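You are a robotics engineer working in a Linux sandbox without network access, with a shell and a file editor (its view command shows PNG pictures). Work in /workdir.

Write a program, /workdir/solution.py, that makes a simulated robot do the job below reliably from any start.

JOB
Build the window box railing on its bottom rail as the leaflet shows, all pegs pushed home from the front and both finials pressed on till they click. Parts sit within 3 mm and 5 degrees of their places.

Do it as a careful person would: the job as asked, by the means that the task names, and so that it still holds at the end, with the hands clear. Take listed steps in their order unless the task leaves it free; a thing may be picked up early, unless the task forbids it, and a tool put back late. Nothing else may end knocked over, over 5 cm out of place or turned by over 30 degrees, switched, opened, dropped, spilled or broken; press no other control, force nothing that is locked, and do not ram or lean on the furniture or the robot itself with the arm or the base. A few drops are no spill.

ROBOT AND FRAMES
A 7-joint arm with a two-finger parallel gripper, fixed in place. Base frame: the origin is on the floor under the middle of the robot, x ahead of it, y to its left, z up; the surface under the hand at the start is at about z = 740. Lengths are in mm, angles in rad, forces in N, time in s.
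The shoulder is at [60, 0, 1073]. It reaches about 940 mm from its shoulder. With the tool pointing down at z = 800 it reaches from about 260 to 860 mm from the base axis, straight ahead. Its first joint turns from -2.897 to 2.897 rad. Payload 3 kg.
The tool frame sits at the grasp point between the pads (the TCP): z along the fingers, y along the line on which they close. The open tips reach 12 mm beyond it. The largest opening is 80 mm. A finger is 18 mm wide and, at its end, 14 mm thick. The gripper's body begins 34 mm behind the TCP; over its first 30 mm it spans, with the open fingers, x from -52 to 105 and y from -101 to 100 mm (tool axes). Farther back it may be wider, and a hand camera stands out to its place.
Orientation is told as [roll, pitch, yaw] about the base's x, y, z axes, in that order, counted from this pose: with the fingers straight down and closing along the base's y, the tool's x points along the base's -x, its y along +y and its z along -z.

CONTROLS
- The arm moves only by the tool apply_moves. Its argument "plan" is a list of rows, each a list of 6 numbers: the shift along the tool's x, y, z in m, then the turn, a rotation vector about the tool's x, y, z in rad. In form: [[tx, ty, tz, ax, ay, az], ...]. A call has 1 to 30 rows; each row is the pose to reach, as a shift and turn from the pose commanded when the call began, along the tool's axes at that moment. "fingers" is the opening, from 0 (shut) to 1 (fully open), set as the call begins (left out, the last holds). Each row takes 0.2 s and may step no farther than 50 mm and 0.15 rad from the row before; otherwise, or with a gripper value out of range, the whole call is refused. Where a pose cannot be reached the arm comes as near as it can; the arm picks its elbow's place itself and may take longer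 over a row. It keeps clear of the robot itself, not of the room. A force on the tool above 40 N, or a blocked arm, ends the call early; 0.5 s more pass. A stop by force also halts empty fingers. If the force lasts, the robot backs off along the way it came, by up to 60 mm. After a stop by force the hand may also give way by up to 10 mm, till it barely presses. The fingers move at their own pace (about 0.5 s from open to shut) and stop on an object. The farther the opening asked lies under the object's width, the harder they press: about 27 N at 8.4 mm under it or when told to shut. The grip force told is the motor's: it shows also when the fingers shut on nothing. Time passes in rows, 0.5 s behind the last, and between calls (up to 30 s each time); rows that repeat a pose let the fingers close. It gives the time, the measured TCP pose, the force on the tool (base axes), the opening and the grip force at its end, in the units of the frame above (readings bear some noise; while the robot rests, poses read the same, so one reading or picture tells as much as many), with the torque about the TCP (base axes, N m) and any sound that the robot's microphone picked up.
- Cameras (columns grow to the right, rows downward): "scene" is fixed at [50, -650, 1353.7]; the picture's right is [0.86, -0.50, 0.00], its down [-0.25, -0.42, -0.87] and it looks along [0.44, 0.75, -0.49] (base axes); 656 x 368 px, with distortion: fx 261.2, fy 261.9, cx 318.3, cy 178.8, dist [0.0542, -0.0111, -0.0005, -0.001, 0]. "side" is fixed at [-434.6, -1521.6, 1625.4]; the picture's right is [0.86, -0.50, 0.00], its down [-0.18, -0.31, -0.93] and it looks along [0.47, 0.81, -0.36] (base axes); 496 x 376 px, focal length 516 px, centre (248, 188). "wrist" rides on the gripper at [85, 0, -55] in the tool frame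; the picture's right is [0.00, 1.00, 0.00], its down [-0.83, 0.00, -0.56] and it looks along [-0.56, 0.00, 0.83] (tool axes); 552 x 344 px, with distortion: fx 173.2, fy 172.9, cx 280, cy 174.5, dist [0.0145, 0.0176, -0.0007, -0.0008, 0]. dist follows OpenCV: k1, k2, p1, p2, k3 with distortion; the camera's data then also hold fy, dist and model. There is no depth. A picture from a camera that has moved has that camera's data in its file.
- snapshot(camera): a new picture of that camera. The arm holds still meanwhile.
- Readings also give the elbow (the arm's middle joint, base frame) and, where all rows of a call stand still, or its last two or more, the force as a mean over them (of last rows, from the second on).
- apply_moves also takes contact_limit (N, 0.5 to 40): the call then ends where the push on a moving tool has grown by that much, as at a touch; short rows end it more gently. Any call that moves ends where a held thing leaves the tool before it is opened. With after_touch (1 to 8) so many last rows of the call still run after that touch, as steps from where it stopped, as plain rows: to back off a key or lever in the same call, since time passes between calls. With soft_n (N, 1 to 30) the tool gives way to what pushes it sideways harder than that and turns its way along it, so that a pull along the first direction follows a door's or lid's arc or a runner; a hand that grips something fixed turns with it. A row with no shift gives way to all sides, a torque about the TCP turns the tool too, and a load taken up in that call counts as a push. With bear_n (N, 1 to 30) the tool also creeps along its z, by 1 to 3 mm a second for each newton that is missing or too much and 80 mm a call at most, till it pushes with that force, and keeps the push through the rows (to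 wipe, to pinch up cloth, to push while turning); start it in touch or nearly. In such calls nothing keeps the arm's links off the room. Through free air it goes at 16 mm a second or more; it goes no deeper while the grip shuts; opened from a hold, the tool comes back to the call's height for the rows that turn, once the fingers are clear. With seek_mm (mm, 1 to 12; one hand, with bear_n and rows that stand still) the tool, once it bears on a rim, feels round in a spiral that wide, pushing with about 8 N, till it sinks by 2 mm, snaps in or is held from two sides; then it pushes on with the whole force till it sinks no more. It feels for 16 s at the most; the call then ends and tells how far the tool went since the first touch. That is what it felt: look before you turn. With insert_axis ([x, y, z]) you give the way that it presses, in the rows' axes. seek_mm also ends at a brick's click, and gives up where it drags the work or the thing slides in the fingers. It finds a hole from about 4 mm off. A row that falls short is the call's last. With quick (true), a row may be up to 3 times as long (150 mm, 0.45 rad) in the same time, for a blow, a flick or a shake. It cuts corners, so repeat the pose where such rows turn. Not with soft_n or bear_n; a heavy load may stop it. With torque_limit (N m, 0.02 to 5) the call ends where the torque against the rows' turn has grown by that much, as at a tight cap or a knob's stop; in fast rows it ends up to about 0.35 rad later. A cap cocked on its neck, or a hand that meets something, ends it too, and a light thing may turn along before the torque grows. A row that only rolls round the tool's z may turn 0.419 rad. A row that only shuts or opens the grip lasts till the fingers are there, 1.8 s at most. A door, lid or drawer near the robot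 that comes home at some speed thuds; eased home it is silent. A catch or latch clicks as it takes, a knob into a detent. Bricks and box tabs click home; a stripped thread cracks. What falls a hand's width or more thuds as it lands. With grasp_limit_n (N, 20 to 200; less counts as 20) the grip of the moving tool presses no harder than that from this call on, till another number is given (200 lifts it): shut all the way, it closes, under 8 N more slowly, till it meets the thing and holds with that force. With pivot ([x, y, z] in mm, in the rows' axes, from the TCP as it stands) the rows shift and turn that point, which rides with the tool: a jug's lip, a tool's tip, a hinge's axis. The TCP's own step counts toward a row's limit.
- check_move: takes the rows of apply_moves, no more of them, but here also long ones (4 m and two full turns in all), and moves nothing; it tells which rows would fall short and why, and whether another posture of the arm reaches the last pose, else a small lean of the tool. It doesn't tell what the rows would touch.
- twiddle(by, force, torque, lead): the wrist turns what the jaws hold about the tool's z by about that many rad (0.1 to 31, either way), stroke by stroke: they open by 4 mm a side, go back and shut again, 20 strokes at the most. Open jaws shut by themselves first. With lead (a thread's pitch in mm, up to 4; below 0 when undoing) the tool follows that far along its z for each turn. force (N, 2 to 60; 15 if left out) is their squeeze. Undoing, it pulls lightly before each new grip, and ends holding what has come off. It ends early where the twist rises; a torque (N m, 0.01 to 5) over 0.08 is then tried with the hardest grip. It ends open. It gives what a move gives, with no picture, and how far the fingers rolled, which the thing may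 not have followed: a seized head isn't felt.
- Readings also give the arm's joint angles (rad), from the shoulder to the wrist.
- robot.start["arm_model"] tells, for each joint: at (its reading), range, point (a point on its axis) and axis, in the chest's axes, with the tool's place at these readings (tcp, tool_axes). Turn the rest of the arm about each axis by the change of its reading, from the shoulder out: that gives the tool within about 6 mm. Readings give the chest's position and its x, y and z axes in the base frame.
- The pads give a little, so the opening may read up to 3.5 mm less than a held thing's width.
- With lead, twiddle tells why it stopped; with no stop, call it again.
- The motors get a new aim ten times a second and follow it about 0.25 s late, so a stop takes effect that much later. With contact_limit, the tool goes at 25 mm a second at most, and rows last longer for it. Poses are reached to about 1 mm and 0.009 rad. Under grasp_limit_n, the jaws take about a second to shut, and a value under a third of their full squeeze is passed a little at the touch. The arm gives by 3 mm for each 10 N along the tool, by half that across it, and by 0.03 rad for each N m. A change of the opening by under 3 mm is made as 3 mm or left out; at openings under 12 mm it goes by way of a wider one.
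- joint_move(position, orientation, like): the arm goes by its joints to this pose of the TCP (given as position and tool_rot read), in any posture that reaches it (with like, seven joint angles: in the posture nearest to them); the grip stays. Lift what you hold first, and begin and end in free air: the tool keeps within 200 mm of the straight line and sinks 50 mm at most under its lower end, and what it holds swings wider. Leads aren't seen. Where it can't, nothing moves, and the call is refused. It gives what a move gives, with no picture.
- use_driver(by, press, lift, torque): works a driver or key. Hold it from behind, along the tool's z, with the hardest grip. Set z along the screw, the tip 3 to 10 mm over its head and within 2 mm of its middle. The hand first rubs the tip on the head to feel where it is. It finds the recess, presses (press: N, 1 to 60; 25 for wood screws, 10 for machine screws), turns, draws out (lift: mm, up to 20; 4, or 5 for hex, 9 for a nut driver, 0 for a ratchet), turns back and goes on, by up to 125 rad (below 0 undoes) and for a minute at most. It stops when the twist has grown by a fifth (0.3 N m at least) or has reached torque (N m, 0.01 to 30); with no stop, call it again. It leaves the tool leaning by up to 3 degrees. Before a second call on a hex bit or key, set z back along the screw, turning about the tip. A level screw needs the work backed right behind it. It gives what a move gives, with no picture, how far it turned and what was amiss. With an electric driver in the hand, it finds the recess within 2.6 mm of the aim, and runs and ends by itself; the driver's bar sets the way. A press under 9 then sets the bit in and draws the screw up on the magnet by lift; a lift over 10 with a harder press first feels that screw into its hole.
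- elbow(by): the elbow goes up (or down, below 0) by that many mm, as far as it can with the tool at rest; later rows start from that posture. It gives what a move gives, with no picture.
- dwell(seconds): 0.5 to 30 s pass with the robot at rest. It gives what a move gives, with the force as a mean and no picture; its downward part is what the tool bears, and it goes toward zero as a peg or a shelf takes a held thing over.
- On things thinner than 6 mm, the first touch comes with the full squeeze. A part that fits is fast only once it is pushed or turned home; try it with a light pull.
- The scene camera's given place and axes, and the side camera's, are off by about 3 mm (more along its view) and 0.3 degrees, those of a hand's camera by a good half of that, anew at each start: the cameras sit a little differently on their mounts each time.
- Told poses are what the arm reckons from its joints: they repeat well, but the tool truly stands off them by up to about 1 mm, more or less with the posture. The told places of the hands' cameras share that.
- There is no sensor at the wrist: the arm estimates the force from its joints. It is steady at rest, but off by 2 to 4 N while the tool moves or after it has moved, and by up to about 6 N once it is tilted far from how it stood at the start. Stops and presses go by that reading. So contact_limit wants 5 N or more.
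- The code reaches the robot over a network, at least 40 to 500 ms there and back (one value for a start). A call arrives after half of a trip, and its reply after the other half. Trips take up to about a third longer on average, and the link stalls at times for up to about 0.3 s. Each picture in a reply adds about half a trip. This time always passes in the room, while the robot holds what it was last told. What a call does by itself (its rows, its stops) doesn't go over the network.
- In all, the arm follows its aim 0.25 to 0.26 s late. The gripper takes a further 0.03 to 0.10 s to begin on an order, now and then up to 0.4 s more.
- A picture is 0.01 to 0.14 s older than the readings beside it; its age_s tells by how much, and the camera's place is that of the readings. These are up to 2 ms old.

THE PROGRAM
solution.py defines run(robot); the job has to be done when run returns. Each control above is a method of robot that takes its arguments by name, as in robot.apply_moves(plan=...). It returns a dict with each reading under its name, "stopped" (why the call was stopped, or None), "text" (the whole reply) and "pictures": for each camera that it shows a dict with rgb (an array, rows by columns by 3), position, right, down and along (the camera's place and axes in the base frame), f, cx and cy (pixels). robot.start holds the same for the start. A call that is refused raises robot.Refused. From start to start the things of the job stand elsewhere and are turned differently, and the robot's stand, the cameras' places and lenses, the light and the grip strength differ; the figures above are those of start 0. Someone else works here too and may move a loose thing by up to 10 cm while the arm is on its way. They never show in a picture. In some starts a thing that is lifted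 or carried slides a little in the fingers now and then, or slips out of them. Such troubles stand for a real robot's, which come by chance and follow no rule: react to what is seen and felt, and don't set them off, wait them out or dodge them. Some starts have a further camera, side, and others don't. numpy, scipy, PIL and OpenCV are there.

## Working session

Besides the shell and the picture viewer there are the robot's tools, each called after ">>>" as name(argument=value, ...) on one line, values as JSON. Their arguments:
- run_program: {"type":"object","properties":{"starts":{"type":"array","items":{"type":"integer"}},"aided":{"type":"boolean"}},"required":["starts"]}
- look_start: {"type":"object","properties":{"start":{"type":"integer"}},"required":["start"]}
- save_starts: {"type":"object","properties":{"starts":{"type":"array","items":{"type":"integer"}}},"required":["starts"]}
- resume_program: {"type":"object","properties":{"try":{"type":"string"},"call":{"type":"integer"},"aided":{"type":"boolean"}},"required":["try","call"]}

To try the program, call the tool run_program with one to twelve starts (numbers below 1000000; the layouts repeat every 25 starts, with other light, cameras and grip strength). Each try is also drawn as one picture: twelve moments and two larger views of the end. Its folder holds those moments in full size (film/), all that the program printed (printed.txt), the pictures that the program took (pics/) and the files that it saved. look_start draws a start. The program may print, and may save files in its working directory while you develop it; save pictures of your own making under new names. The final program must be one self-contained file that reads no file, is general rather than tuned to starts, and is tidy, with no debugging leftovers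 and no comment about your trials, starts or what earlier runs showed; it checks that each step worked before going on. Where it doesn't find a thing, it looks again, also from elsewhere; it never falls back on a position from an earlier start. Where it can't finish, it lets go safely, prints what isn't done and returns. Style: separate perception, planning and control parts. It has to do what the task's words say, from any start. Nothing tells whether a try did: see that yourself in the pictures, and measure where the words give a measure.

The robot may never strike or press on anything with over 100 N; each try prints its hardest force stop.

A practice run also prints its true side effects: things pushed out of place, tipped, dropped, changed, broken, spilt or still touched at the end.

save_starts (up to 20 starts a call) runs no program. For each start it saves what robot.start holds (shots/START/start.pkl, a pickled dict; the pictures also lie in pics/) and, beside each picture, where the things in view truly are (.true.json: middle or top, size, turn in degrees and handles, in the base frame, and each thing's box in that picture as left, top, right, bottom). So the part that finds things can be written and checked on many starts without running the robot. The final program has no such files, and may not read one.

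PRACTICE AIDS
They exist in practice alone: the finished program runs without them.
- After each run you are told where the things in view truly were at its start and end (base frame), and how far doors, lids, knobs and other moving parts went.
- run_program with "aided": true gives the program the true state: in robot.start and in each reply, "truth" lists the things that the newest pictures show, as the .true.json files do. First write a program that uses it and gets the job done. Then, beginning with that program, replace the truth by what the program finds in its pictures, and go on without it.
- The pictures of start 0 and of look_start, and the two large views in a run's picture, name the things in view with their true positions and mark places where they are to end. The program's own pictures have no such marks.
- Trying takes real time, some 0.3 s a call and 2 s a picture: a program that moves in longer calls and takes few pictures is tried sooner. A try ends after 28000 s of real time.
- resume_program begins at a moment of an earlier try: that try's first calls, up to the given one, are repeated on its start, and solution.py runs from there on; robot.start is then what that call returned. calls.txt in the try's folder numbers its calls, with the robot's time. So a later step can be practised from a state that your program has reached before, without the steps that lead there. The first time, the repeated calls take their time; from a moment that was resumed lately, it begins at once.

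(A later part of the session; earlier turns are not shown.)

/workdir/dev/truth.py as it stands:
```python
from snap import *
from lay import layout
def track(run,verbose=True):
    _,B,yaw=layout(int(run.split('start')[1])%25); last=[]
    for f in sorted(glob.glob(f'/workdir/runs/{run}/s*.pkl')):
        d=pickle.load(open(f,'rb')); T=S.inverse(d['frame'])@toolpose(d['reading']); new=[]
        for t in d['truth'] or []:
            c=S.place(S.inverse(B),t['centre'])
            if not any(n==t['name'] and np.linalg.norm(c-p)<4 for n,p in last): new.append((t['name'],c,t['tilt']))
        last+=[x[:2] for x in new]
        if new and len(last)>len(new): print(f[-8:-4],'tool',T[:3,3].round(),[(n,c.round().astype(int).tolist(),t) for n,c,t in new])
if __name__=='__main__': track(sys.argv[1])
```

```bash
cd /workdir; cat dev/lg.sh dev/lg2.sh dev/seg.sh dev/state.py dev/t_plan.py; head -c 5000 runs/018_start106/log.txt
```

```text
#!/bin/bash
# brief log: only notable lines
for r in "$@"; do echo "== $r"; grep -v '^  ' /workdir/runs/$r/log.txt | awk '/^move/{m=$0; next} {if(m!=""){print m; m=""} print}' | cut -c1-${W:-170} | sed 's/^UPDATE.*missing/UPDATE missing/' ; done
#!/bin/bash
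for r in "$@"; do W=${W:-120} /workdir/dev/lg.sh $r | grep -v '^bench\|^The rail\|^inspected\|^UPDATE missing \[\]\|^UPDATE \[\|^CONFIRM .* True\|^INSERTED.*calls 1[01]$\|^FOLLOW' | awk '/^move/{m=$0; next} /^END/{m=""} {if(m!=""){print m; m=""} print}'; done
#!/bin/bash
# seg.sh RUN FROM TO : log lines between two call numbers
awk -v a=$2 -v b=$3 '/^  # [0-9]+ /{n=$2} n>=a && n<=b' /workdir/runs/$1/log.txt | sed "s/{'stops so far.*//; s/'plan': //; s/'contact_limit'/cl/; s/'fingers'/f/; s/  */ /g" | cut -c1-${W:-120}
from lib import *
from S import *
import os
def state(run,n):
    f=sorted(x for x in glob.glob(f'/workdir/runs/{run}/s[0-9]*.pkl') if int(x[-8:-4])<=n)[-1]; d=pickle.load(open(f,'rb'))
    K={k.name:k for k in KINDS+(LEAFLET,)}; parts=[Part(K[a].shape,p,K[a],b) for a,p,b,h in d['parts']]
    st=pickle.load(open(f'/workdir/shots/{int(run.split("start")[1])%25}/start.pkl','rb'))
    return d,parts,Planner(Kinematics(st,d['frame']),parts,np.random.default_rng(0)),np.array(d['reading']['joint angles'])
import os; os.environ['OMP_NUM_THREADS']='1'
from lib import *
from S import *
import time
def tilt(T): return int(np.degrees(np.arccos(-T[2,2])))
def setup(s):
    G,ps=pickle.load(open(f'/workdir/dev/lay{s}.pkl','rb')); K={k.name:k for k in KINDS+(LEAFLET,)}; parts=[Part(K[n].shape,p,K[n]) for n,p in ps]
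    d=pickle.load(open(f'/workdir/shots/{s}/start.pkl','rb')); return parts,Planner(Kinematics(d,G),parts,np.random.default_rng(0)),np.array(d['joint angles'])
ii=lambda v:','.join(str(int(round(x))) for x in v)
RT=[]; V=os.environ.get('V')
if __name__=='__main__':
 for s in map(int,sys.argv[1:]):
    parts,P,q=setup(s); o=f'== {s}'; t0=time.time()
    for name,kind,seats in STEPS:
      for seat in seats:
        for it in range(6):
            t=time.time(); x=P.next_move(kind,seat)
            if isinstance(x,Drag): o+=f"\n  DRAG {x.part.kind.name} {ii(x.part.pose[:3,3])} by {ii(x.stroke)}"; x.part.pose=moved(x.part.pose,x.stroke); continue
            if not x: o+=f'\n  FAIL {name} {[(ii(p.pose[:3,3]),len(P.picks(p)[0])) for p in parts if p.kind is kind and not p.built]}'; break
            g=Grasps(inverse(x.part.pose)@x.pick.tool,x.pick.width,0); back=shift(z=-STAND_OFF)
            if x.seat is None:
                o+=f'\n  rough {x.part.kind.name} w{g.width} tilt {tilt(x.pick.tool)}'; g.tool=settled_grasp(x.part.kind,g.tool,15.3 if x.part.kind is PEG else g.width-1); x.seat,x.put=P.set_down(x.part,inverse(g.tool),g.width,x.pick.joints)
                if x.part.kind is POST: x.seat=P.stations(x.part,5,True)[0]
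            a=P.arm.solve(np.array([x.pick.tool@back,moved(x.pick.tool,x.lift),moved(x.put.tool,x.seat.travel),x.put.tool@back]),np.array([x.pick.joints]*2+[x.put.joints]*2),8)[0]
            t1=time.time(); r0=P.route(q,a[0],g.width+8); r=P.route(a[1],a[2],g.width,x.part,inverse(g.tool)); RT.append((time.time()-t1,len(r0) if r0 is not None else 0,len(r) if r is not None else 0)); V and r is not None and print(x.part.kind.name,ii(P.arm.forward(a[1])[:3,3]),'|',[ii(f[:3,3]) for f in P.arm.forward(r)],'|',ii(P.arm.forward(a[2])[:3,3]),round(RT[-1][0],1),len(r0)); q=a[3]; bad=['to']*(r0 is None)+['carry']*(r is None)
            was=x.part.pose; x.part.pose=x.seat.backed(x.seat.short)
            if x.seat is seat and seat.presses:
                h=P.press(x.part,seat,seat.short,q)
                if not h: bad.append('press')
                else:
                    T=moved(h.tool,-(seat.short+seat.hover)*seat.way); qq=P.posture(T,h.joints)
                    if P.route(q,qq,0) is None: bad.append('topress')
                    q=P.posture(T@back,qq)
            if x.cost>5.5 or bad or x.seat is not seat or time.time()-t>8: o+=f"\n  {x.part.kind.name} {ii(was[:3,3])} > {ii(x.seat.pose[:3,3])} c{x.cost:.1f} tilt {tilt(x.pick.tool)},{tilt(x.put.tool)} {time.time()-t:.0f}s {'BAD '+str(bad) if bad else ''}"
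            x.part.pose=x.seat.pose
            if x.seat is seat: x.part.built=True; break
    print(o,'| total',round(time.time()-t0),'route mean/max',np.mean(RT,0),np.max(RT,0),flush=True); RT=[]
  # 1 joint 3.6 {} [-102.5  311.1  306.2] F [ 2. -0.  0.] w 80.0 0.01  
  # 2 apply 4.3 {'plan': 1} [-101.1  310.   306.2] F [ 2. -0.  0.] w 80.0   
  # 3 snap
  # 4 joint 6.7 {} [-120.   129.6  249.1] F [2. 0. 0.] w 80.0 0.03  
  # 5 joint 8.5 {} [-112.4   11.5  295.4] F [ 1. -0. -0.] w 80.0 0.01  
  # 6 apply 9.2 {'plan': 1} [-112.3   11.9  295.2] F [1. 0. 0.] w 80.0   
  # 7 snap
  # 8 joint 12.2 {} [ -78.2 -328.2  281.2] F [-0. -0.  0.] w 80.0 0.0  
  # 9 apply 13.7 {'plan': 1} [ -78.2 -328.2  281.1] F [-0.  0.  0.] w 80.0   
  # 10 snap
  # 11 apply 15.5 {'plan': 3} [ -21.  -350.9  317.4] F [ 2. -1. -0.] w 80.0   
  # 12 joint 17.3 {} [ 133.4 -372.6  292.5] F [-0.  1.  1.] w 80.0 0.0  
  # 13 apply 18.1 {'plan': 1} [ 133.3 -372.7  292.1] F [-0.  1.  0.] w 80.0   
  # 14 snap
  # 15 joint 20.2 {} [  45.5 -337.8  265.3] F [-0. -0. -0.] w 80.0 0.01  
  # 16 joint 21.4 {} [  44.5 -320.3  277.1] F [ 0. -1. -1.] w 80.0 0.07  
  # 17 apply 22.2 {'plan': 1} [  44.5 -320.5  277.1] F [ 0.  0. -1.] w 80.0   
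  # 18 snap
  # 19 joint 24.1 {} [-112.5 -300.   259.2] F [ 0.  0. -1.] w 80.0 0.08  
  # 20 apply 24.8 {'plan': 1} [-112.6 -299.9  259.3] F [ 0.  0. -1.] w 80.0   
  # 21 snap
  # 22 joint 26.8 {} [ -43.  -287.9  267.9] F [ 2. -1. -1.] w 80.0 0.02  
  # 23 joint 28.3 {} [  87.5 -281.   294.5] F [ 0.  1. -1.] w 80.0 0.01  
  # 24 apply 29.1 {'plan': 1} [  87.4 -280.8  294.2] F [-0.  1. -2.] w 80.0   
  # 25 snap
  # 26 joint 31.4 {} [ -59.6 -110.2  323.2] F [ 1. -1.  0.] w 80.0 0.04  
  # 27 apply 32.7 {'plan': 4} [-121.  -115.9  285.9] F [ 1.  0. -1.] w 80.0   
  # 28 snap
  # 29 joint 34.5 {} [-109.8 -106.8  271.8] F [-1. -0.  0.] w 80.0 0.0  
  # 30 joint 36.0 {} [-76.8   0.7 269.3] F [ 1. -2. -0.] w 80.0 0.03  
  # 31 apply 36.7 {'plan': 1} [-76.8  -0.  269.3] F [ 1. -2. -0.] w 80.0   
  # 32 snap
bench 0.82 [ 0.464  0.179 -0.39   0.    -0.002  0.   ]
UPDATE [('leaf', [179, 0, 0]), ('hear', [30, 300, 83]), ('hear', [-150, 300, 84]), ('fir ', [-90, 300, 84]), ('fir ', [-150, 371, 84]), ('hear', [-90, 370, 84]), ('hear', [-30, 370, 84]), ('fir ', [-30, 300, 84]), ('top ', [-155, 0, 27]), ('post', [-74, -44, 17]), ('fini', [-145, -277, 24]), ('fini', [-228, -245, 24]), ('peg', [-62, -281, 21]), ('peg', [-62, -317, 21]), ('peg', [-62, -353, 21]), ('peg', [-63, -389, 21])] missing ['post']
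  # 33 joint 69.1 {} [-194.3  331.1  224.6] F [ 3.  0. -1.] w 80.0 0.02  
  # 34 apply 70.8 {'plan': 2} [-195.2  331.5  201. ] F [ 3.  0. -1.] w 80.0   
  # 35 snap
  # 36 apply 72.3 {'plan': 3} [-144.9  330.6  251.1] F [ 3.  1. -1.] w 80.0   
  # 37 joint 73.6 {} [ 20.6 329.7 271.9] F [ 1.  0. -2.] w 80.0 0.04  
  # 38 apply 74.4 {'plan': 1} [ 20.3 329.7 271.6] F [ 1.  0. -2.] w 80.0   
  # 39 snap
  # 40 joint 76.6 {} [ 66.9 101.1 279.2] F [-1. -0. -1.] w 80.0 0.01  
  # 41 apply 77.3 {'plan': 1} [ 66.9 101.3 279.2] F [-1. -0. -1.] w 80.0   
  # 42 snap
  # 43 joint 79.5 {} [ 52.9  39.2 284.2] F [ 3.  1. -1.] w 80.0 0.02  
  # 44 joint 81.0 {} [ 68.5   9.1 285.3] F [ 2.  1. -2.] w 80.0 0.04  
  # 45 joint 82.8 {} [  67.1 -100.6  278.9] F [ 1. -1. -0.] w 80.0 0.05  
  # 46 apply 83.5 {'plan': 1} [  67.1 -100.8  278.7] F [ 1. -0. -1.] w 80.0   
  # 47 snap
  # 48 joint 85.7 {} [ -1.8   6.1 246.4] F [ 1.  0. -0.] w 80.0 0.1  
  # 49 joint 87.5 {} [-143.6  130.5  220.7] F [0. 0. 0.] w 80.0 0.18  
  # 50 apply 88.4 {'plan': 2} [-160.3  129.7  204.1] F [ 1. -0.  0.] w 80.0   
  # 51 snap
  # 52 apply 89.6 {'plan': 1} [-143.9  130.   221.7] F [ 0.  1. -1.] w 80.0   
  # 53 joint 91.4 {} [-127.7 -110.2  215.1] F [ 2.  1. -1.] w 80.0 0.01  
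  # 54 apply 92.2 {'plan': 1} [-127.7 -110.   215.1] F [ 2.  1. -1.] w 80.0   
  # 55 snap
  # 56 joint 93.8 {} [-167.  -120.1  198.3] F [ 3.  1. -1.] w 80.0 0.05  
  # 57 apply 94.6 {'plan': 1} [-166.9 -120.   198.3] F [ 3.  1. -1.] w 80.0   
  # 58 snap
  # 59 apply 95.7 {'plan': 1} [-156.6 -120.5  220.1] F [ 2. -0. -0.] w 80.0   
  # 60 joint 97.5 {} [-107.6 -344.1  228.1] F [ 3.  1. -1.] w 80.0 0.01  
  # 61 apply 98.8 {'plan': 4} [-111.5 -345.4  155.9] F [ 1.  1. -1.] w 80.0   
  # 62 snap
  # 63 apply 100.4 {'plan': 3} [-111.4 -345.2  227. ] F [ 0.  1. -2.] w 80.0   
  # 64 joint 101.5 {} [-119.4 -345.5  233.5] F [ 2. -0. -0.] w 80.0 0.01  
  # 65 joint 103.2 {} [-163.4 -336.5  227.1] F [ 1. -1. -2.] w 80.0 0.05  
  # 66 apply 104.3 {'plan': 3} [-162.7 -336.2  171.6] F [ 1.  0. -2.] w 80.0   
  # 67 snap
  # 68 apply 106.0 {'plan': 3} [-111.3 -335.5  223.8] F [ 1.  1. -3.] w 80.0   
  # 69 joint 107.5 {} [ -17.5 -349.2  239. ] F [ 1.  0. -0.] w 80.0 0.03  
  # 70 joint 109.1 {} [ 125.3 -337.3  241.7] F [ 2.  0. -2.] w 80.0 0.01  
  # 71 apply 110.4 {'plan': 4} [ 176.  -337.2  190.9] F [ 2. -1. -0.] w 80.0   
  # 72 snap
UPDATE [('hear', [30, 300, 83]), ('hear', [-150, 301, 83]), ('fir ', [-90, 301, 84]), ('fir ', [-150, 371, 83]), ('hear', [-90, 371, 84]), ('hear', [-30, 370, 84]), ('fir ', [-30, 300, 84]), ('top ', [-155, 0, 26]), ('post', [-74, -44, 16]), ('fini', [-145, -277, 24]), ('fi
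```

```bash
cd /workdir; W=260 dev/lg.sh 018_start106 | head -40; python dev/truth.py 018_start106 | head -30
```

```text
== 018_start106
bench 0.82 [ 0.464  0.179 -0.39   0.    -0.002  0.   ]
UPDATE [('leaf', [179, 0, 0]), ('hear', [30, 300, 83]), ('hear', [-150, 300, 84]), ('fir ', [-90, 300, 84]), ('fir ', [-150, 371, 84]), ('hear', [-90, 370, 84]), ('hear', [-30, 370, 84]), ('fir ', [-30, 300, 84]), ('top ', [-155, 0, 27]), ('post', [-74, -44, 1
UPDATE [('hear', [30, 300, 83]), ('hear', [-150, 301, 83]), ('fir ', [-90, 301, 84]), ('fir ', [-150, 371, 83]), ('hear', [-90, 371, 84]), ('hear', [-30, 370, 84]), ('fir ', [-30, 300, 84]), ('top ', [-155, 0, 26]), ('post', [-74, -44, 16]), ('fini', [-145, -2
move NoneType
SETBACK no post can be brought in # 116
UPDATE [('hear', [30, 301, 83]), ('hear', [-150, 301, 84]), ('fir ', [-90, 301, 85]), ('fir ', [-150, 371, 84]), ('hear', [-90, 371, 84]), ('hear', [-30, 371, 84]), ('fir ', [-30, 301, 84]), ('top ', [-155, 0, 26]), ('fini', [-145, -277, 24]), ('fini', [-228, 
UPDATE [('hear', [30, 301, 83]), ('hear', [-150, 301, 84]), ('fir ', [-90, 300, 84]), ('fir ', [-150, 371, 83]), ('hear', [-90, 371, 84]), ('hear', [-30, 371, 84]), ('fir ', [-30, 301, 84]), ('top ', [-155, 0, 26]), ('fini', [-145, -277, 24]), ('fini', [-228, 
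move NoneType
SETBACK no post can be brought in # 192
UPDATE [('hear', [30, 301, 83]), ('hear', [-150, 301, 84]), ('fir ', [-90, 300, 85]), ('fir ', [-150, 371, 84]), ('hear', [-90, 371, 84]), ('hear', [-30, 371, 84]), ('fir ', [-30, 301, 83]), ('top ', [-155, 0, 26]), ('fini', [-145, -277, 23]), ('fini', [-228, 
UPDATE [('hear', [30, 300, 83]), ('hear', [-150, 301, 84]), ('fir ', [-90, 301, 84]), ('fir ', [-150, 371, 84]), ('hear', [-90, 371, 84]), ('hear', [-30, 371, 84]), ('fir ', [-30, 301, 83]), ('top ', [-155, 0, 26]), ('fini', [-145, -277, 23]), ('fini', [-228, 
move NoneType
SETBACK no post can be brought in # 266
UPDATE [('hear', [30, 301, 82]), ('hear', [-150, 301, 84]), ('fir ', [-90, 301, 85]), ('fir ', [-150, 371, 84]), ('hear', [-90, 371, 84]), ('hear', [-30, 371, 84]), ('fir ', [-30, 301, 83]), ('top ', [-155, 0, 26]), ('fini', [-145, -277, 23]), ('fini', [-228, 
UPDATE [('hear', [30, 301, 83]), ('hear', [-150, 301, 84]), ('fir ', [-90, 300, 84]), ('fir ', [-150, 371, 84]), ('hear', [-90, 371, 84]), ('hear', [-30, 371, 84]), ('fir ', [-30, 301, 84]), ('top ', [-155, 0, 26]), ('fini', [-145, -277, 23]), ('fini', [-228, 
move NoneType
SETBACK no post can be brought in # 340
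UPDATE [('hear', [30, 301, 82]), ('hear', [-150, 301, 84]), ('fir ', [-90, 300, 85]), ('fir ', [-150, 371, 84]), ('hear', [-90, 371, 84]), ('hear', [-30, 371, 84]), ('fir ', [-30, 301, 83]), ('top ', [-155, 0, 26]), ('fini', [-145, -277, 23]), ('fini', [-228, 
UPDATE [('hear', [30, 301, 82]), ('hear', [-150, 301, 84]), ('fir ', [-90, 301, 85]), ('fir ', [-150, 371, 84]), ('hear', [-90, 371, 84]), ('hear', [-30, 371, 84]), ('fir ', [-30, 301, 83]), ('top ', [-155, 0, 26]), ('fini', [-145, -277, 23]), ('fini', [-228, 
move Transfer peg [-63, -390, 20] [-10, 200, 45] 2.11 t 786.3
INSERTED 3.65 calls 55
CONFIRM peg False [0. 0. 0. 0. 0. 0.] -1.48 0.14 654
CONFIRM peg False [0. 0. 0. 0. 0. 0.] -1.44 0.24 619
SETBACK the peg is not where it should be # 545
UPDATE [('hear', [31, 301, 82]), ('hear', [-150, 301, 84]), ('fir ', [-90, 300, 85]), ('fir ', [-150, 371, 84]), ('hear', [-90, 371, 84]), ('hear', [-30, 371, 84]), ('fir ', [-30, 301, 84]), ('top ', [-155, 0, 26]), ('fini', [-145, -277, 23]), ('fini', [-228, 
move Drag peg [-31, 238, 7] [-43, -25, 0] 10.85 t 1349.1
UPDATE missing []
move Transfer finial [-228, -245, 23] [0, -200, 240] 0.53 t 1514.0
CONFIRM finial True [ 0.8 -1.3 -2.9 -0.2 -0.  -0. ] 1.00 0.88 1163
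inspected [('pos', -1.0, 1.6, 0.6), ('peg', -0.1, 1.3, 2.0), ('peg', -0.0, 1.4, 1.6), ('hea', -1.9, 1.1, 3.3), ('hea', -1.9, 0.8, 2.5), ('hea', -1.2, 0.3, 2.4), ('hea', -1.9, 0.5, 1.4), ('fir', -1.7, 0.5, 0.9), ('fir', -2.2, 0.9, 0.5), ('fir', -2.2, 0.8, 0.6),
The railing is built.
END 1900 cpu 461 t 1563.6
0083 tool [-73. -30.  72.] [('railing post', [-74, -44, 57], 90)]
0092 tool [-244.  116.   82.] [('railing post', [-243, 102, 17], 90)]
0105 tool [-246.  148.   63.] [('railing post', [-243, 102, 56], 90)]
0111 tool [ -7. 200. 231.] [('railing post', [1, 201, 185], 1)]
0116 tool [-54. 200. 193.] [('railing post', [0, 200, 129], 0)]
0427 tool [-253. -338.   59.] [('railing post', [-232, -359, 58], 90)]
0434 tool [  -0. -200.  212.] [('railing post', [2, -197, 184], 0)]
0441 tool [ -50. -200.  155.] [('railing post', [0, -200, 129], 0)]
0469 tool [ -86. -393.   68.] [('peg', [-62, -388, 61], 5)]
0475 tool [-81. 196.  51.] [('peg', [-57, 202, 46], 15)]
0533 tool [-67. 168. 101.] [('peg', [-31, 237, 7], 94)]
0588 tool [ -90. -357.   67.] [('peg', [-62, -352, 59], 0)]
0598 tool [-71. 171.  95.] [('peg', [-32, 200, 44], 14)]
0610 tool [-103.  178.   91.] [('peg', [-10, 200, 44], 15)]
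0622 tool [ -90. -319.   65.] [('peg', [-63, -317, 60], 0)]
0626 tool [ -86. -202.   50.] [('peg', [-59, -198, 46], 10)]
0631 tool [ -75. -218.   94.] [('peg', [-31, -200, 44], 16)]
0641 tool [-100. -211.   96.] [('peg', [-10, -200, 44], 15)]
0652 tool [-150.  300.  182.] [('heart board', [-150, 300, 126], 0)]
0657 tool [  -0. -153.  218.] [('heart board', [-1, -153, 162], 1)]
0662 tool [  -0. -153.  222.] [('heart board', [0, -153, 118], 0)]
0673 tool [-90. 371. 181.] [('heart board', [-90, 370, 126], 0)]
0679 tool [  0. -51. 218.] [('heart board', [0, -52, 162], 0)]
0684 tool [ -0. -52. 221.] [('heart board', [0, -51, 118], 0)]
0694 tool [-30. 370. 181.] [('heart board', [-30, 369, 126], 0)]
0699 tool [ -0.  52. 218.] [('heart board', [0, 51, 163], 1)]
0704 tool [ -0.  51. 221.] [('heart board', [0, 51, 118], 0)]
0717 tool [ 30. 300. 191.] [('heart board', [30, 300, 126], 0)]
0722 tool [ -0. 153. 227.] [('heart board', [0, 154, 162], 0)]
0727 tool [  0. 136. 227.] [('heart board', [0, 153, 118], 0)]
```

```bash
cd /workdir; cat src/c_perception.py | head -330
```

```text
# ======================================================================================
# PERCEPTION
# ======================================================================================

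# How each material looks under neutral light: its tint (red less green, green less blue) at some
# levels of brightness, the spread of that tint, and the mean and spread of its brightness.
COLOURS = {
    OTHER: ({0: (3, 2), 255: (1, 2)}, (13, 14), (110, 70)),
    GREEN: ({0: (-8, 9), 25: (-17, 15), 55: (-22, 15), 120: (-27, 13)}, (4.5, 4.5), (60, 32)),
    BROWN: ({0: (10, 0), 24: (25, 20), 55: (39, 33), 110: (41, 19)}, (6, 8), (52, 27)),
    TAN: ({10: (13, 12), 35: (16, 33), 80: (22, 39), 200: (29, 50)}, (5, 6.5), (105, 52)),
    RED: ({0: (18, 0), 38: (77, 10), 60: (104, 10), 110: (116, 1)}, (15, 6), (50, 32)),
    CREAM: ({40: (8, 17), 220: (6, 22)}, (4, 4), (135, 58)),
    BLACK: ({0: (0, 0), 40: (-2, -4)}, (4.5, 5), (10, 15)),
    PAPER: ({0: (4, 4), 220: (0, 3)}, (4.5, 4.5), (180, 60)),
}
BURNT = 242
MOST_GAIN = 3.0
EDGE_NOISE, SWELLING = 0.6, 0.3
EDGE_WORTH = 20.0


def colour_mixtures():
    """The share of each pure colour in the look of each material: shade, holes and print."""
    shares = 0.9 * np.eye(HAND + 1, len(COLOURS))
    shares[:, [OTHER, BLACK]] += 0.06, 0.04
    shares[PAPER, [PAPER, BROWN, TAN, RED]] = 0.65, 0.12, 0.08, 0.05
    shares[OTHER, [OTHER, PAPER, TAN, BROWN]] = 0.55, 0.2, 0.1, 0.05
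    return shares


def camera_traits(rgb):
    """The tint that a camera gives to white and grey things, and its exposure where that is unusual."""
    pixels = np.asarray(rgb, np.float32).reshape(-1, 3)
    tints, (red, green, blue) = -np.diff(pixels), pixels.T
    pale = (abs(green - 180) < 60) & (abs(tints) < 26).all(1)
    bench = green[(2 * green - red - blue > 0.17 * green + 2) & (red < 1.12 * green) & (blue < green)]
    level = np.median(bench) if len(bench) > 500 else 75.0
    return np.r_[np.median(tints[pale], 0) if pale.any() else (0, 0), (level / np.clip(level, 45, 110)) ** 1.5]


def material_likelihoods(rgb, tint, exposure):
    """For each material, how well it accounts for each pixel's colour (log likelihood).

    A channel that is burnt out is taken to be as bright as the material would have it, and tells less.
    """
    seen, burnt, pure = rgb.reshape(-1, 3).T / exposure, rgb.reshape(-1, 3).T > BURNT, []
    for knots, spreads, (mean, spread) in map(COLOURS.get, sorted(COLOURS)):
        def typical(brightness):
            return np.array([np.interp(brightness, list(knots), levels) + cast * np.minimum(brightness / 100, 1)
                             for levels, cast in zip(zip(*knots.values()), tint)])

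        red, green, blue = seen
        blue = np.maximum(blue, burnt[2] * (mean - (1, 2) @ typical(mean) / 3))
        for _ in range(3 if exposure > 1 else 1):
            red_less_green, green_less_blue = typical((red + green + blue) / 3)
            green = np.maximum(seen[1], burnt[1] * (blue + green_less_blue))
            red = np.maximum(seen[0], burnt[0] * (green + red_less_green))
        brightness, widths = (red + green + blue) / 3, np.c_[[*spreads, spread]]
        errors = np.vstack([(red - green, green - blue) - typical(brightness), brightness - mean]) / widths
        widths = np.where(burnt, np.sqrt(widths * np.c_[[13, 14, 70]]), widths)
        pure.append(np.exp(-0.5 * np.square(errors).sum(0)) / widths.prod(0))
    return np.log(colour_mixtures() @ np.array(pure) + 1e-8).astype(np.float32)


@dataclass(eq=False)
class Body:
    """A shape at a pose."""
    shape: Shape
    pose: np.ndarray


@dataclass(eq=False)
class Part(Body):
    """A part of the kit, where it is believed to be."""
    kind: Kind
    built: bool = False


FIXED = [Body(shape, np.eye(4)) for shape in FIXTURES]


@lru_cache
def pixel_rays(size, focal, centre, distortion):
    """The ray through each pixel of a camera, in its own axes and scaled to a depth of one."""
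    pixels = np.stack(np.meshgrid(*map(np.arange, size)), -1).reshape(-1, 1, 2)
    flat = cv2.undistortPointsIter((pixels - np.array(centre)) / focal, np.eye(3), np.array(distortion),
                                   None, None, (3, 30, 1e-6))
    return np.c_[flat[:, 0], np.ones(len(flat))]


class View:
    """One picture with its camera; hand lists the bodies of the gripper that hide a part of it."""

    def __init__(self, picture, hand=(), traits=None):
        rgb = np.asarray(picture["rgb"], np.float32)
        *tint, exposure = camera_traits(rgb) if traits is None else traits
        self.rgb = rgb / np.float32(exposure ** 0.5)
        self.size = self.rgb.shape[1::-1]
        self.focal = picture["f"], picture.get("fy", picture["f"])
        self.centre = picture["cx"] - 0.5, picture["cy"] - 0.5
        self.distortion = tuple(map(float, picture.get("dist", np.zeros(5))))
        axes = np.array([picture["right"], picture["down"], picture["along"]]).T
        self.pose = pose(Rotation.from_matrix(axes).as_matrix(), picture["position"])
        self.hand = list(hand)
        self.likelihood = material_likelihoods(rgb, tint, exposure)

    @property
    def eye(self):
        return self.pose[:3, 3]

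    def reframe(self, frame):
        """Tell the camera's place in another frame, given that frame's pose in the present one."""
        for item in [self] + self.hand:
            item.pose = inverse(frame) @ item.pose

    def project(self, points):
        """Pixels and depths of points."""
        local = (points - self.eye) @ self.pose[:3, :3]
        depth = local[..., 2]
        x, y = (np.clip(local[..., k] / np.maximum(depth, 1e-3), -4, 4) for k in (0, 1))
        k1, k2, p1, p2, k3 = self.distortion
        r2 = np.minimum(x * x + y * y, 4.5)
        gain = 1 + r2 * (k1 + r2 * (k2 + r2 * k3)) + 2 * (p1 * y + p2 * x)
        return np.stack([x * gain + p2 * r2, y * gain + p1 * r2], -1) * self.focal + self.centre, depth

    def rays(self, numbers=slice(None)):
        """The rays through the pixels with these numbers."""
        return pixel_rays(self.size, self.focal, self.centre, self.distortion)[numbers] @ self.pose[:3, :3].T

    def holds(self, pixels, border=0):
        x, y = pixels[..., 0], pixels[..., 1]
        return (x >= border) & (y >= border) & (x <= self.size[0] - 1 - border) & (y <= self.size[1] - 1 - border)

    def pixels_round(self, body):
        """The numbers of the pixels in a box that holds all of the body's picture."""
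        pixels, depth = self.project(place(body.pose, body.shape.bounds.points))
        if depth.max() < 20:
            return np.zeros(0, int)
        pixels = pixels[depth >= 20]
        low = np.clip(pixels.min(0) - 12, 0, self.size).astype(int)
        high = np.clip(pixels.max(0) + 12, 0, self.size).astype(int)
        return (np.arange(low[1], high[1])[:, None] * self.size[0] + np.arange(low[0], high[0])).ravel()

    def gain(self, numbers, material, instead_of):
        """How much better one material accounts for these pixels than another."""
        gain = self.likelihood[material, numbers] - self.likelihood[instead_of, numbers]
        return np.clip(gain, -MOST_GAIN, MOST_GAIN)


def cast(bodies, eye, rays):
    """What each ray meets first: its depth, its material and the number of its body."""
    depth = np.full(len(rays), np.inf)
    material, number = np.full(len(rays), OTHER), np.full(len(rays), -1)
    for k, body in enumerate(bodies):
        axes = body.pose[:3, :3]
        reach, stuff = body.shape.hit((eye - body.pose[:3, 3]) @ axes, rays @ axes)
        nearer = reach < depth
        depth[nearer], material[nearer], number[nearer] = reach[nearer], stuff[nearer], k
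    return depth, material, number


def visible_edges(view, body, bodies):
    """The edge samples of a body that the view shows, with what lies on either side."""
    points, tangents, outward, kind, material = body.shape.edges(place(inverse(body.pose), view.eye))
    points = place(body.pose, points)
    tangents, outward = tangents @ body.pose[:3, :3].T, outward @ body.pose[:3, :3].T
    pixels, depth = view.project(points)
    across = unit(cross(points - view.eye, tangents))
    across *= np.sign((across * outward).sum(1))[:, None]
    along = view.project(points + 0.1 * tangents)[0] - pixels
    normals = unit(along[:, ::-1] * [1, -1])
    normals *= np.sign((normals * (view.project(points + 0.1 * across)[0] - pixels)).sum(1))[:, None]
    keep = np.flatnonzero((depth > 20) & view.holds(pixels, 6)
                          & (np.linalg.norm(along, axis=1) * depth > 0.03 * view.focal[0]))
    rays = (points[keep] - view.eye) / depth[keep, None]
    step = across[keep] * 2.2 / view.focal[0]
    scene = [body] + [other for other in bodies if other is not body] + view.hand
    reach, stuff, number = (a.reshape(3, -1) for a in cast(scene, view.eye, np.vstack([rays - step, rays, rays + step])))
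    hidden = (reach[1] < depth[keep] - 2.5) | ((number > 0) & (reach < depth[keep] - 8)).any(0) | (stuff == HAND).any(0)
    hidden |= (kind[keep] != RIM) & (reach[2] < depth[keep] - 8)
    keep, beyond = keep[~hidden], stuff[2][~hidden]
    return dict(index=keep, points=points[keep], pixels=pixels[keep], normals=normals[keep], kind=kind[keep],
                material=material[keep], beyond=beyond, depth=depth[keep])


def find_edges(view, edges, reach):
    """For each edge sample, how many pixels outward the picture shows it, and how surely."""
    steps = np.arange(-reach - 3, reach + 3.1, 0.5)
    normals = edges["normals"][:, None]
    line = edges["pixels"][:, None] + steps[:, None] * normals
    sideways = normals[..., ::-1] * [1, -1]
    colour = sum(cv2.remap(view.rgb, (line + k * sideways).astype(np.float32), None, cv2.INTER_CUBIC,
                           borderMode=cv2.BORDER_REPLICATE) for k in (-0.8, 0, 0.8)) / 3
    slope = ndimage.gaussian_filter1d(colour, 1.2, axis=1, order=1) * 2
    strength = np.linalg.norm(slope, axis=2)
    strength[edges["kind"] == RIM] *= slope[edges["kind"] == RIM].sum(2) < 0
    peak = (strength >= np.roll(strength, 1, 1)) & (strength > np.roll(strength, -1, 1)) & (abs(steps) <= reach)
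    best = (peak * strength * np.exp(-(steps / reach) ** 2)).argmax(1)
    rows = np.arange(len(best))
    before, top, after = (strength[rows, best + k] for k in (-1, 0, 1))
    offset = steps[best] + 0.25 * (after - before) / np.maximum(2 * top - before - after, 1e-6)
    return offset, peak[rows, best] * np.clip((top - 2.5) / 10, 0, 1)


def edge_equations(view, body, bodies, reach):
    """Weighted linear equations for the twist of a body, in its own frame, that fits its edges.

    A seventh unknown is how many pixels its outline looks swollen. Also tells how well each edge
    sample already lies on an edge of the picture.
    """
    edges = visible_edges(view, body, bodies)
    if not len(edges["points"]):
        return np.zeros((0, 7)), np.zeros(0), np.zeros(0)
    offset, sure = find_edges(view, edges, reach)
    points, axes = edges["points"], body.pose[:3, :3]
    slope = np.stack([((view.project(points + 0.1 * axis)[0] - edges["pixels"]) * edges["normals"]).sum(1) / 0.1
                      for axis in axes.T], 1)
    rows = np.c_[slope, cross(place(inverse(body.pose), points), slope), edges["kind"] == OUTLINE]
    weight = np.sqrt(sure / (1 + (offset / (0.3 * reach)) ** 2)) / EDGE_NOISE
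    return rows * weight[:, None], offset * weight, sure * np.exp(-(offset / (0.6 * reach)) ** 2)


def twist_map(frame):
    """The matrix that tells a twist given in a frame as a twist in that frame's parent."""
    axes = frame[:3, :3]
    return np.block([[axes, cross(frame[:3, 3], axes.T).T], [np.zeros((3, 3)), axes]])


def fit(body, views, bodies, spread=(8.0, 8.0, 8.0, 0.2, 0.2, 0.2), frame=None, reaches=(4, 3, 2, 2, 1.5)):
    """Move a body onto its edges in the views, and tell how well each edge sample then matches.

    spread is the doubt about its pose beforehand, as a twist in the given frame (or its own).
    """
    first = body.pose
    prior = twist_map(np.eye(4) if frame is None else inverse(frame) @ first) / np.array(spread)[:, None]
    for reach in reaches:
        rows, offsets, match = map(np.concatenate, zip(*(edge_equations(view, body, bodies, reach) for view in views)))
        offsets = np.r_[offsets, -prior @ to_twist(inverse(first) @ body.pose), 0]
        system = np.vstack([rows, linalg.block_diag(prior, 1 / SWELLING)])
        body.pose = body.pose @ from_twist(np.linalg.lstsq(system, offsets, rcond=None)[0][:6])
    return match


def shown_pixels(view, body, bodies):
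    """The numbers of the pixels that show a body, with its material and what lies behind it there."""
    numbers = view.pixels_round(body)
    depth, material, _ = cast([body], view.eye, view.rays(numbers))
    numbers, depth, material = (a[np.isfinite(depth)] for a in (numbers, depth, material))
    behind, backdrop, _ = cast([other for other in bodies if other is not body] + view.hand, view.eye, view.rays(numbers))
    shown = (depth < behind) & (backdrop != HAND)
    return numbers[shown], material[shown], backdrop[shown]


def support(body, views, bodies, most=MOST_GAIN):
    """How much better the views' colours are accounted for with the body than without it."""
    return sum(np.minimum(view.gain(*shown_pixels(view, body, bodies)), most).sum() for view in views)


class Backdrop:
    """What the known bodies account for in some views, to score guesses at further things."""

    def __init__(self, views, bodies):
        self.views = views
        self.layers = [cast(list(bodies) + view.hand, view.eye, view.rays())[:2] for view in views]

    def add(self, body):
        for view, (depth, material) in zip(self.views, self.layers):
            numbers = view.pixels_round(body)
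            reach, stuff, _ = cast([body], view.eye, view.rays(numbers))
            nearer = reach < depth[numbers]
            depth[numbers[nearer]], material[numbers[nearer]] = reach[nearer], stuff[nearer]

    def gain(self, points, materials):
        """The gain from having these materials at these points: a mean over the views that show each."""
        total, count = 0, 1.5
        for view, (depth, backdrop) in zip(self.views, self.layers):
            pixels, distance = view.project(points)
            shown = view.holds(pixels) & (distance > 20)
            numbers = ((pixels[..., 1] + 0.5).astype(int) * view.size[0] + (pixels[..., 0] + 0.5).astype(int)) * shown
            behind = backdrop[numbers]
            shown &= (distance < depth[numbers]) & (behind != HAND)
            total = total + shown * view.gain(numbers, materials, behind)
            count = count + (shown & (behind != materials))
        return total / count

    def score(self, guesses, points, materials):
        placed = points @ np.swapaxes(guesses[..., :3, :3], -1, -2) + guesses[..., None, :3, 3]
        return self.gain(placed, materials).mean(-1)

    def best_poses(self, guesses, points, materials, spread, random):
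        """Breed guesses at a pose, in ever fewer families, till the points in their materials gain the most."""
        families = guesses[:, None]
        for scale, count in zip(np.geomspace(1, 0.15, 20), np.geomspace(120, 3, 20).astype(int)):
            scores = self.score(families, points, materials)
            order = np.argsort(-scores.max(1))[:count]
            best = families[order, scores.argmax(1)[order]]
            size = len(best), min(720 // count, 70), 6
            twists = random.normal(size=size) * spread * scale * random.random(size) ** 3
            twists[:, 0] = 0
            families = best[:, None] @ from_twist(twists.reshape(-1, 6)).reshape(*size[:2], 4, 4)
        return best, scores.max(1)[order]


def random_yaws(random, count):
    return turn(np.outer(random.uniform(-np.pi, np.pi, count), Z))


def locate_bench(views, height, random):
    """A first guess at the bench's pose, from the colours of what is fixed on it, and its score."""
    points, materials = bench_pattern(random, 330, 200)
    guesses = random_yaws(random, 30000)
    bearing = np.arctan2(guesses[:, 1, 0], guesses[:, 0, 0]) + random.uniform(-0.9, 0.9, len(guesses))
    distance = random.uniform(400, 850, len(guesses))
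    guesses[:, :3, 3] = np.c_[distance * np.cos(bearing), distance * np.sin(bearing), np.full(len(guesses), height)]
    backdrop = Backdrop(views, [])
    scores = np.concatenate([backdrop.score(batch, points[::3], materials[::3]) for batch in np.array_split(guesses, 10)])
    found, scores = backdrop.best_poses(guesses[np.argsort(-scores)[:1000]], points, materials,
                                        np.array([150, 150, 0, 0, 0, 0.4]), random)
    return found[0], scores[0]


def bench_pattern(random, count, margin):
    """Points on top of the bench and its fixtures, with their materials: as many of each material.

    They lie within a margin of a change of colour.
    """
    spots = np.stack(np.meshgrid(*map(np.arange, BENCH_LOW - 9, BENCH_HIGH - 80, (3, 3)), [0.0]), -1)[:, :, 0]
    eye = np.array([0.0, 0.0, 1e5])
    depth, material, _ = cast(FIXED + [Body(LEAFLET.shape, LEAFLET_PLACE)] * (margin > 50), eye, spots.reshape(-1, 3) - eye)
```

```bash
cd /workdir; cat src/c_perception.py | tail -n +331
```

```text
    colours, width = material.reshape(spots.shape[:2]), 1 + 2 * int(margin / 3)
    near = (ndimage.maximum_filter(colours, width) != ndimage.minimum_filter(colours, width)).ravel()
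    chosen = np.concatenate([random.choice(np.flatnonzero(near & (material == stuff)), share * count // 9)
                             for stuff, share in ((GREEN, 3), (BROWN, 2), (TAN, 2), (PAPER, 1), (BLACK, 1))
                             if stuff in material])
    return eye + depth[chosen, None] * (spots.reshape(-1, 3)[chosen] - eye), material[chosen]


def calibrate(views, bodies, mount=np.eye(4)):
    """Fit the views to the landmarks' edges: where the bench is, and how the camera sits on the hand.

    Each view is corrected in place. Gives the bench's pose in the frame that the views had, the
    camera's offset from its told pose, and the share of edge samples that match.
    """
    told = [view.pose @ inverse(mount) for view in views]
    spread = np.r_[30, 30, 10, 0.002, 0.002, 0.1, [1.5] * 3, [0.004] * 3, ([0.3] * 3 + [0.001] * 3) * len(views)]
    twists = np.zeros((2 + len(views), 6))
    twists[1] = to_twist(mount)
    for reach in (7, 5, 4, 3, 2, 2, 1.5, 1.5):
        system, offsets, matches = [np.diag(1 / spread)], [-twists.ravel() / spread], []
        for (k, view), landmark in itertools.product(enumerate(views), FIXED[:len(LANDMARKS)]):
            rows, offset, match = edge_equations(view, landmark, bodies, reach)
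            block = np.zeros((len(rows), 2 + len(views), 6))
            block[:, 0] = rows[:, :6]
            block[:, 1] = block[:, 2 + k] = -rows[:, :6] @ twist_map(view.pose)
            system.append(block.reshape(len(rows), spread.size))
            offsets.append(offset)
            matches.append(match)
        twists += np.linalg.lstsq(np.vstack(system), np.concatenate(offsets), rcond=None)[0].reshape(-1, 6)
        bench, mount, *errors = from_twist(twists)
        for view, first, error in zip(views, told, errors):
            view.pose = inverse(bench) @ first @ mount @ error
    for body in (body for view in views for body in view.hand):
        body.pose = inverse(bench) @ body.pose
    return bench, mount, np.concatenate(matches).mean()


def skin_points(shape, random, count=70):
    """Points just under a shape's surface, more of them toward its ends, with their materials."""
    low, high = shape.vertices.min(0), shape.vertices.max(0)
    shares = np.where(high - low > 100, random.beta(0.5, 0.5, (90 * count, 3)), random.random((90 * count, 3)))
    points = low + shares * (high - low)
    distances = np.array([solid.distance(points) for solid in shape.solids])
    skin = np.flatnonzero(abs(distances.min(0) + 1.5) < 1.2)[:count]
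    return points[skin], np.array([solid.material for solid in shape.solids])[distances.argmin(0)[skin]]


def merit(body, guess, views, bodies, reach=2.5):
    """How well the colours and edges in the views bear out a body at a pose."""
    others = [other for other in bodies if other is not body]
    body = Body(body.shape, guess)
    match = np.concatenate([edge_equations(view, body, others, reach)[2] for view in views])
    return support(body, views, others, most=1.0) + EDGE_WORTH * (match - 0.35).sum()


def settle(part, views, bodies, guesses=None):
    """Fit a part to the views, trying the poses that look much like the best of some guesses.

    Edges alone would not turn it end for end, slide it along its length or roll it over.
    """
    def fitted(guess):
        part.pose = guess
        fit(part, views, bodies)
        return part.pose

    def best(choices, reach=2.5):
        return max(choices, key=lambda guess: merit(part, guess, views, bodies, reach))

    found, results = best([fitted(guess) for guess in ([part.pose] if guesses is None else guesses)]), []
    ends = found, found @ part.kind.end_for_end
    for guess in [end for end in ends if end[2, 2] > -0.75] or ends:
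        for changes in part.kind.lookalikes:
            guess = fitted(best(guess @ changes))
        results.append(fitted(guess))
    part.pose = best(results, 1.5)


def search(kind, backdrop, bodies, random):
    """The likeliest part of a kind among what the backdrop leaves unexplained."""
    points, materials = skin_points(kind.shape, random)
    spots = np.mgrid[-320:330:9, -470:490:9, 5:100:11].reshape(3, -1).T.astype(float)
    gain = backdrop.gain(spots, kind.shape.solids[0].material)
    seeds = spots[random.choice(np.argsort(-gain)[:kind.shape.vertices.std(0).max().astype(int) * 12], 3000)]
    guesses = random_yaws(random, len(seeds)) @ np.array(kind.rests)[random.integers(len(kind.rests), size=len(seeds))]
    guesses[:, :3, 3] = seeds - (guesses[:, :3, :3] @ random.choice(points, len(seeds))[..., None])[..., 0]
    lowest = (guesses[:, 2, :3] @ kind.shape.vertices.T).min(1)
    guesses[:, 2, 3] = np.where(random.random(len(seeds)) < 0.5, -lowest, np.maximum(guesses[:, 2, 3], -lowest))
    size = np.linalg.norm(points, axis=1).max()
    spread = np.repeat([10 + size / 4, 0.1 + 30 / size], 3)
    found, _ = backdrop.best_poses(guesses, points, materials, spread, random)
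    part = Part(kind.shape, found[0], kind)
    settle(part, backdrop.views, bodies, found)
    return part


def usual_places(kind):
    """For each place that is made for a kind of part, the poses that it may have there."""
    places = [[seat.backed(distance) for distance in np.arange(0, seat.short + 1, 4)] for seat in SEATS[kind]]
    return places + [[frame] for frame in TRAY_PLACES if kind is PEG]


def likeliest(kind, guesses, views, bodies):
    """A part at the best of some poses that are each nearly right or quite wrong."""
    part = Part(kind.shape, guesses[0], kind)
    part.pose = max(guesses, key=lambda guess: merit(part, guess, views, bodies))
    fit(part, views, bodies, (1.5, 1.5, 1.5, 0.02, 0.02, 0.02), reaches=(2, 2, 1.5))
    return part


def boards_in_rack(backdrop, bodies):
    """The boards that stand or lean in the rack, told by the colours of their tops or else by their edges."""
    top = np.mgrid[0:1, -16:17:4, 62:75:4].reshape(3, -1).T
    leans = turn(np.outer(np.arange(-4, 5, 2), DEG * Y)) @ shift(z=78)
    boards = {}
    for x, y in RACK_SLOTS:
        guesses = shift(x, y, RACK_FLOOR) @ leans
        gains = [backdrop.score(guesses, top, kind.shape.solids[0].material) for kind in (HEART, FIR)]
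        if np.max(gains) > 0.1 and all(np.linalg.norm(body.pose[:2, 3] - (x, y)) > 12 for body in bodies):
            kind = (HEART, FIR)[np.max(gains, 1).argmax()]
            boards[Part(kind.shape, guesses[np.max(gains, 0).argmax()], kind)] = np.max(gains)
    bodies = bodies + list(boards)
    for board in boards:
        guesses = shift(*board.pose[:3, 3]) @ shift(*board.pose[:3, 2] * -78) @ leans
        board.pose = max(guesses, key=lambda guess: merit(board, guess, backdrop.views, bodies))
        fit(board, backdrop.views, bodies, (2.0, 2.0, 0.5, 0.02, 0.04, 0.03), reaches=(2, 1.5))
    return [board for board in sorted(boards, key=boards.get, reverse=True)
            if boards[board] > 0.6 or likeness(board, backdrop.views, bodies)[1] > 0.4]


def find_leaflet(backdrop, bodies, random):
    """The leaflet, which stands somewhere behind the rail."""
    level = np.array([1.0, 1.0, 0.0, 0.0, 0.0, 0.003])
    guesses = LEAFLET_PLACE @ from_twist(random.normal(size=(1000, 6)) * 60 * level)
    found, _ = backdrop.best_poses(guesses, *skin_points(LEAFLET.shape, random, 200), 60 * level, random)
    leaflet = Part(LEAFLET.shape, found[0], LEAFLET)
    fit(leaflet, backdrop.views, bodies, 20 * level + 1e-4, reaches=(7, 5, 4, 3, 2, 2))
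    return leaflet


def likeness(body, views, bodies):
    """How well the views bear out a body: by colour and by edges (1 each at best), and on how many pixels."""
    gains, area = [], 0
    for view in views:
        numbers, material, _ = shown_pixels(view, body, bodies)
        inner = np.isin(numbers[:, None] + np.add.outer([-1, 1], [-view.size[0], view.size[0]]).ravel(), numbers).all(1)
        gains.append(np.minimum(view.gain(numbers[inner], material[inner], OTHER), 1.0))
        area += len(numbers)
    gains = np.concatenate(gains)
    match = np.concatenate([edge_equations(view, body, bodies, 2.5)[2] for view in views])
    return gains.sum() / (len(gains) + 1), match.sum() / (len(match) + 1), area


class Scene:
    """What is believed about the loose things on the bench."""

    def __init__(self, random):
        self.parts, self.random = [], random

    @property
    def bodies(self):
        return FIXED + self.parts

    def missing(self, kind):
        return kind.count - sum(part.kind is kind for part in self.parts)

    def update(self, views):
        """Forget what is no longer where it was, fit the rest anew and search for what is missing.

        A part that was built in is given up only if it turns up elsewhere.
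        """
        for part in self.parts:
            if part.kind is not LEAFLET:
                fit(part, views, self.bodies, (0.5, 0.5, 0.5, 0.01, 0.01, 0.01), reaches=(3, 2, 1.5))
        doubted = [part for part in self.parts if part.kind is LEAFLET or self.doubts(part, views)]
        self.parts[:] = [part for part in self.parts if part not in doubted]
        backdrop, found = Backdrop(views, self.bodies), []

        def adopt(part):
            self.parts.append(part)
            backdrop.add(part)

        adopt(find_leaflet(backdrop, self.bodies, self.random))
        for board in boards_in_rack(backdrop, self.bodies):
            if self.missing(board.kind):
                adopt(board)
        for kind in KINDS:
            for guesses in usual_places(kind):
                if self.missing(kind) and self.vacant(guesses[0]):
                    part = likeliest(kind, guesses, views, self.bodies)
                    if self.believable(part, views, strictly=True):
                        adopt(part)
            for _ in range(self.missing(kind) + 2):
                if self.missing(kind) and self.believable(part := search(kind, backdrop, self.bodies, self.random), views):
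                    adopt(part)
                    found.append(part)
        for part in found if len(found) > 1 else ():
            if part.kind is not PEG:
                settle(part, views, self.bodies)
        for part in doubted:
            if part.built and self.missing(part.kind) and self.vacant(part.pose):
                self.parts.append(part)

    def vacant(self, frame):
        return all(np.linalg.norm((frame - part.pose)[:3, 3]) > 12 for part in self.parts)

    def doubts(self, part, views):
        colour, edges, area = likeness(part, views, self.bodies)
        return area > 250 and colour + edges < (0.3 if part.built else 0.9)

    def believable(self, part, views, strictly=False):
        colour, edges, area = likeness(part, views, self.bodies)
        return (colour > 0.5 + 0.2 * strictly and edges > (0.6 if strictly or part.kind is PEG else 0.4)
                and support(part, views, self.bodies) > max(300, area) and part.pose[1, 3] < 465)

    def confirm(self, part, views, doubt=1.5, widely=True):
        """Fit a part to views from close by, if need be with a wider reach; False where they do not bear it out."""
        before = part.pose
        near, wide = (doubt, (5, 4, 3, 2, 1.5), 1.05), (4 * doubt, (12, 9, 7, 5, 4, 3, 2, 1.5), 1.35)
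        for spread, reaches, enough in (near, wide) if widely else (near,):
            fit(part, views, self.bodies, np.repeat([spread, spread / 50], 3), reaches=reaches)
            colour, edges, _ = likeness(part, views, self.bodies)
            sunk = place(part.pose, part.shape.vertices)[:, 2].min() < -6
            if colour > 0.2 and edges > 0.45 and colour + edges > enough and not sunk:
                return True
            part.pose = before
        return False

    def tell_ends(self, post, view):
        """Make sure, from close by, which way round a post lies."""
        rivals = [post.pose @ flip @ roll for flip in (np.eye(4), POST.end_for_end) for roll in turns_about(Z, 4)[:2]]
        post.pose = max(rivals, key=lambda guess: merit(post, guess, [view], self.bodies, 1.5))

    def in_hand(self, part, tool, view, slants, margin):
        """See whether a held part has slid between the pads; it keeps its pose unless another is better by a margin.

        slants tells, as angles from the tool's z toward its x, the ways that have been downward of late.
        """
        others, trials, figures = [body for body in self.bodies if body is not part], [], []
        for slant, depth in itertools.product(slants, range(0, 31, 3)):
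            pads = tool @ turn(slant * Y)
            trials.append(trial := Body(part.shape, moved(part.pose, depth * pads[:3, 2])))
            fit(trial, [view], others, (0.5, 0.6, 1.0, 0.005, 0.008, 0.005), pads, (3, 2, 1.5))
            gains = np.minimum(view.gain(*shown_pixels(view, trial, others)), 1.0)
            match = edge_equations(view, trial, others, 2.0)[2]
            figures.append((gains.sum(), len(gains), (match - 0.3).sum(), len(match)))
        colour, area, edges, length = np.transpose(figures)
        scores = 0.6 * colour / (area.mean() + 1) + edges / (length.mean() + 1)
        best = trials[scores.argmax()].pose
        if scores.max() > scores[0] + margin and apart(best, part.pose)[0] > 4.5:
            part.pose = best
```

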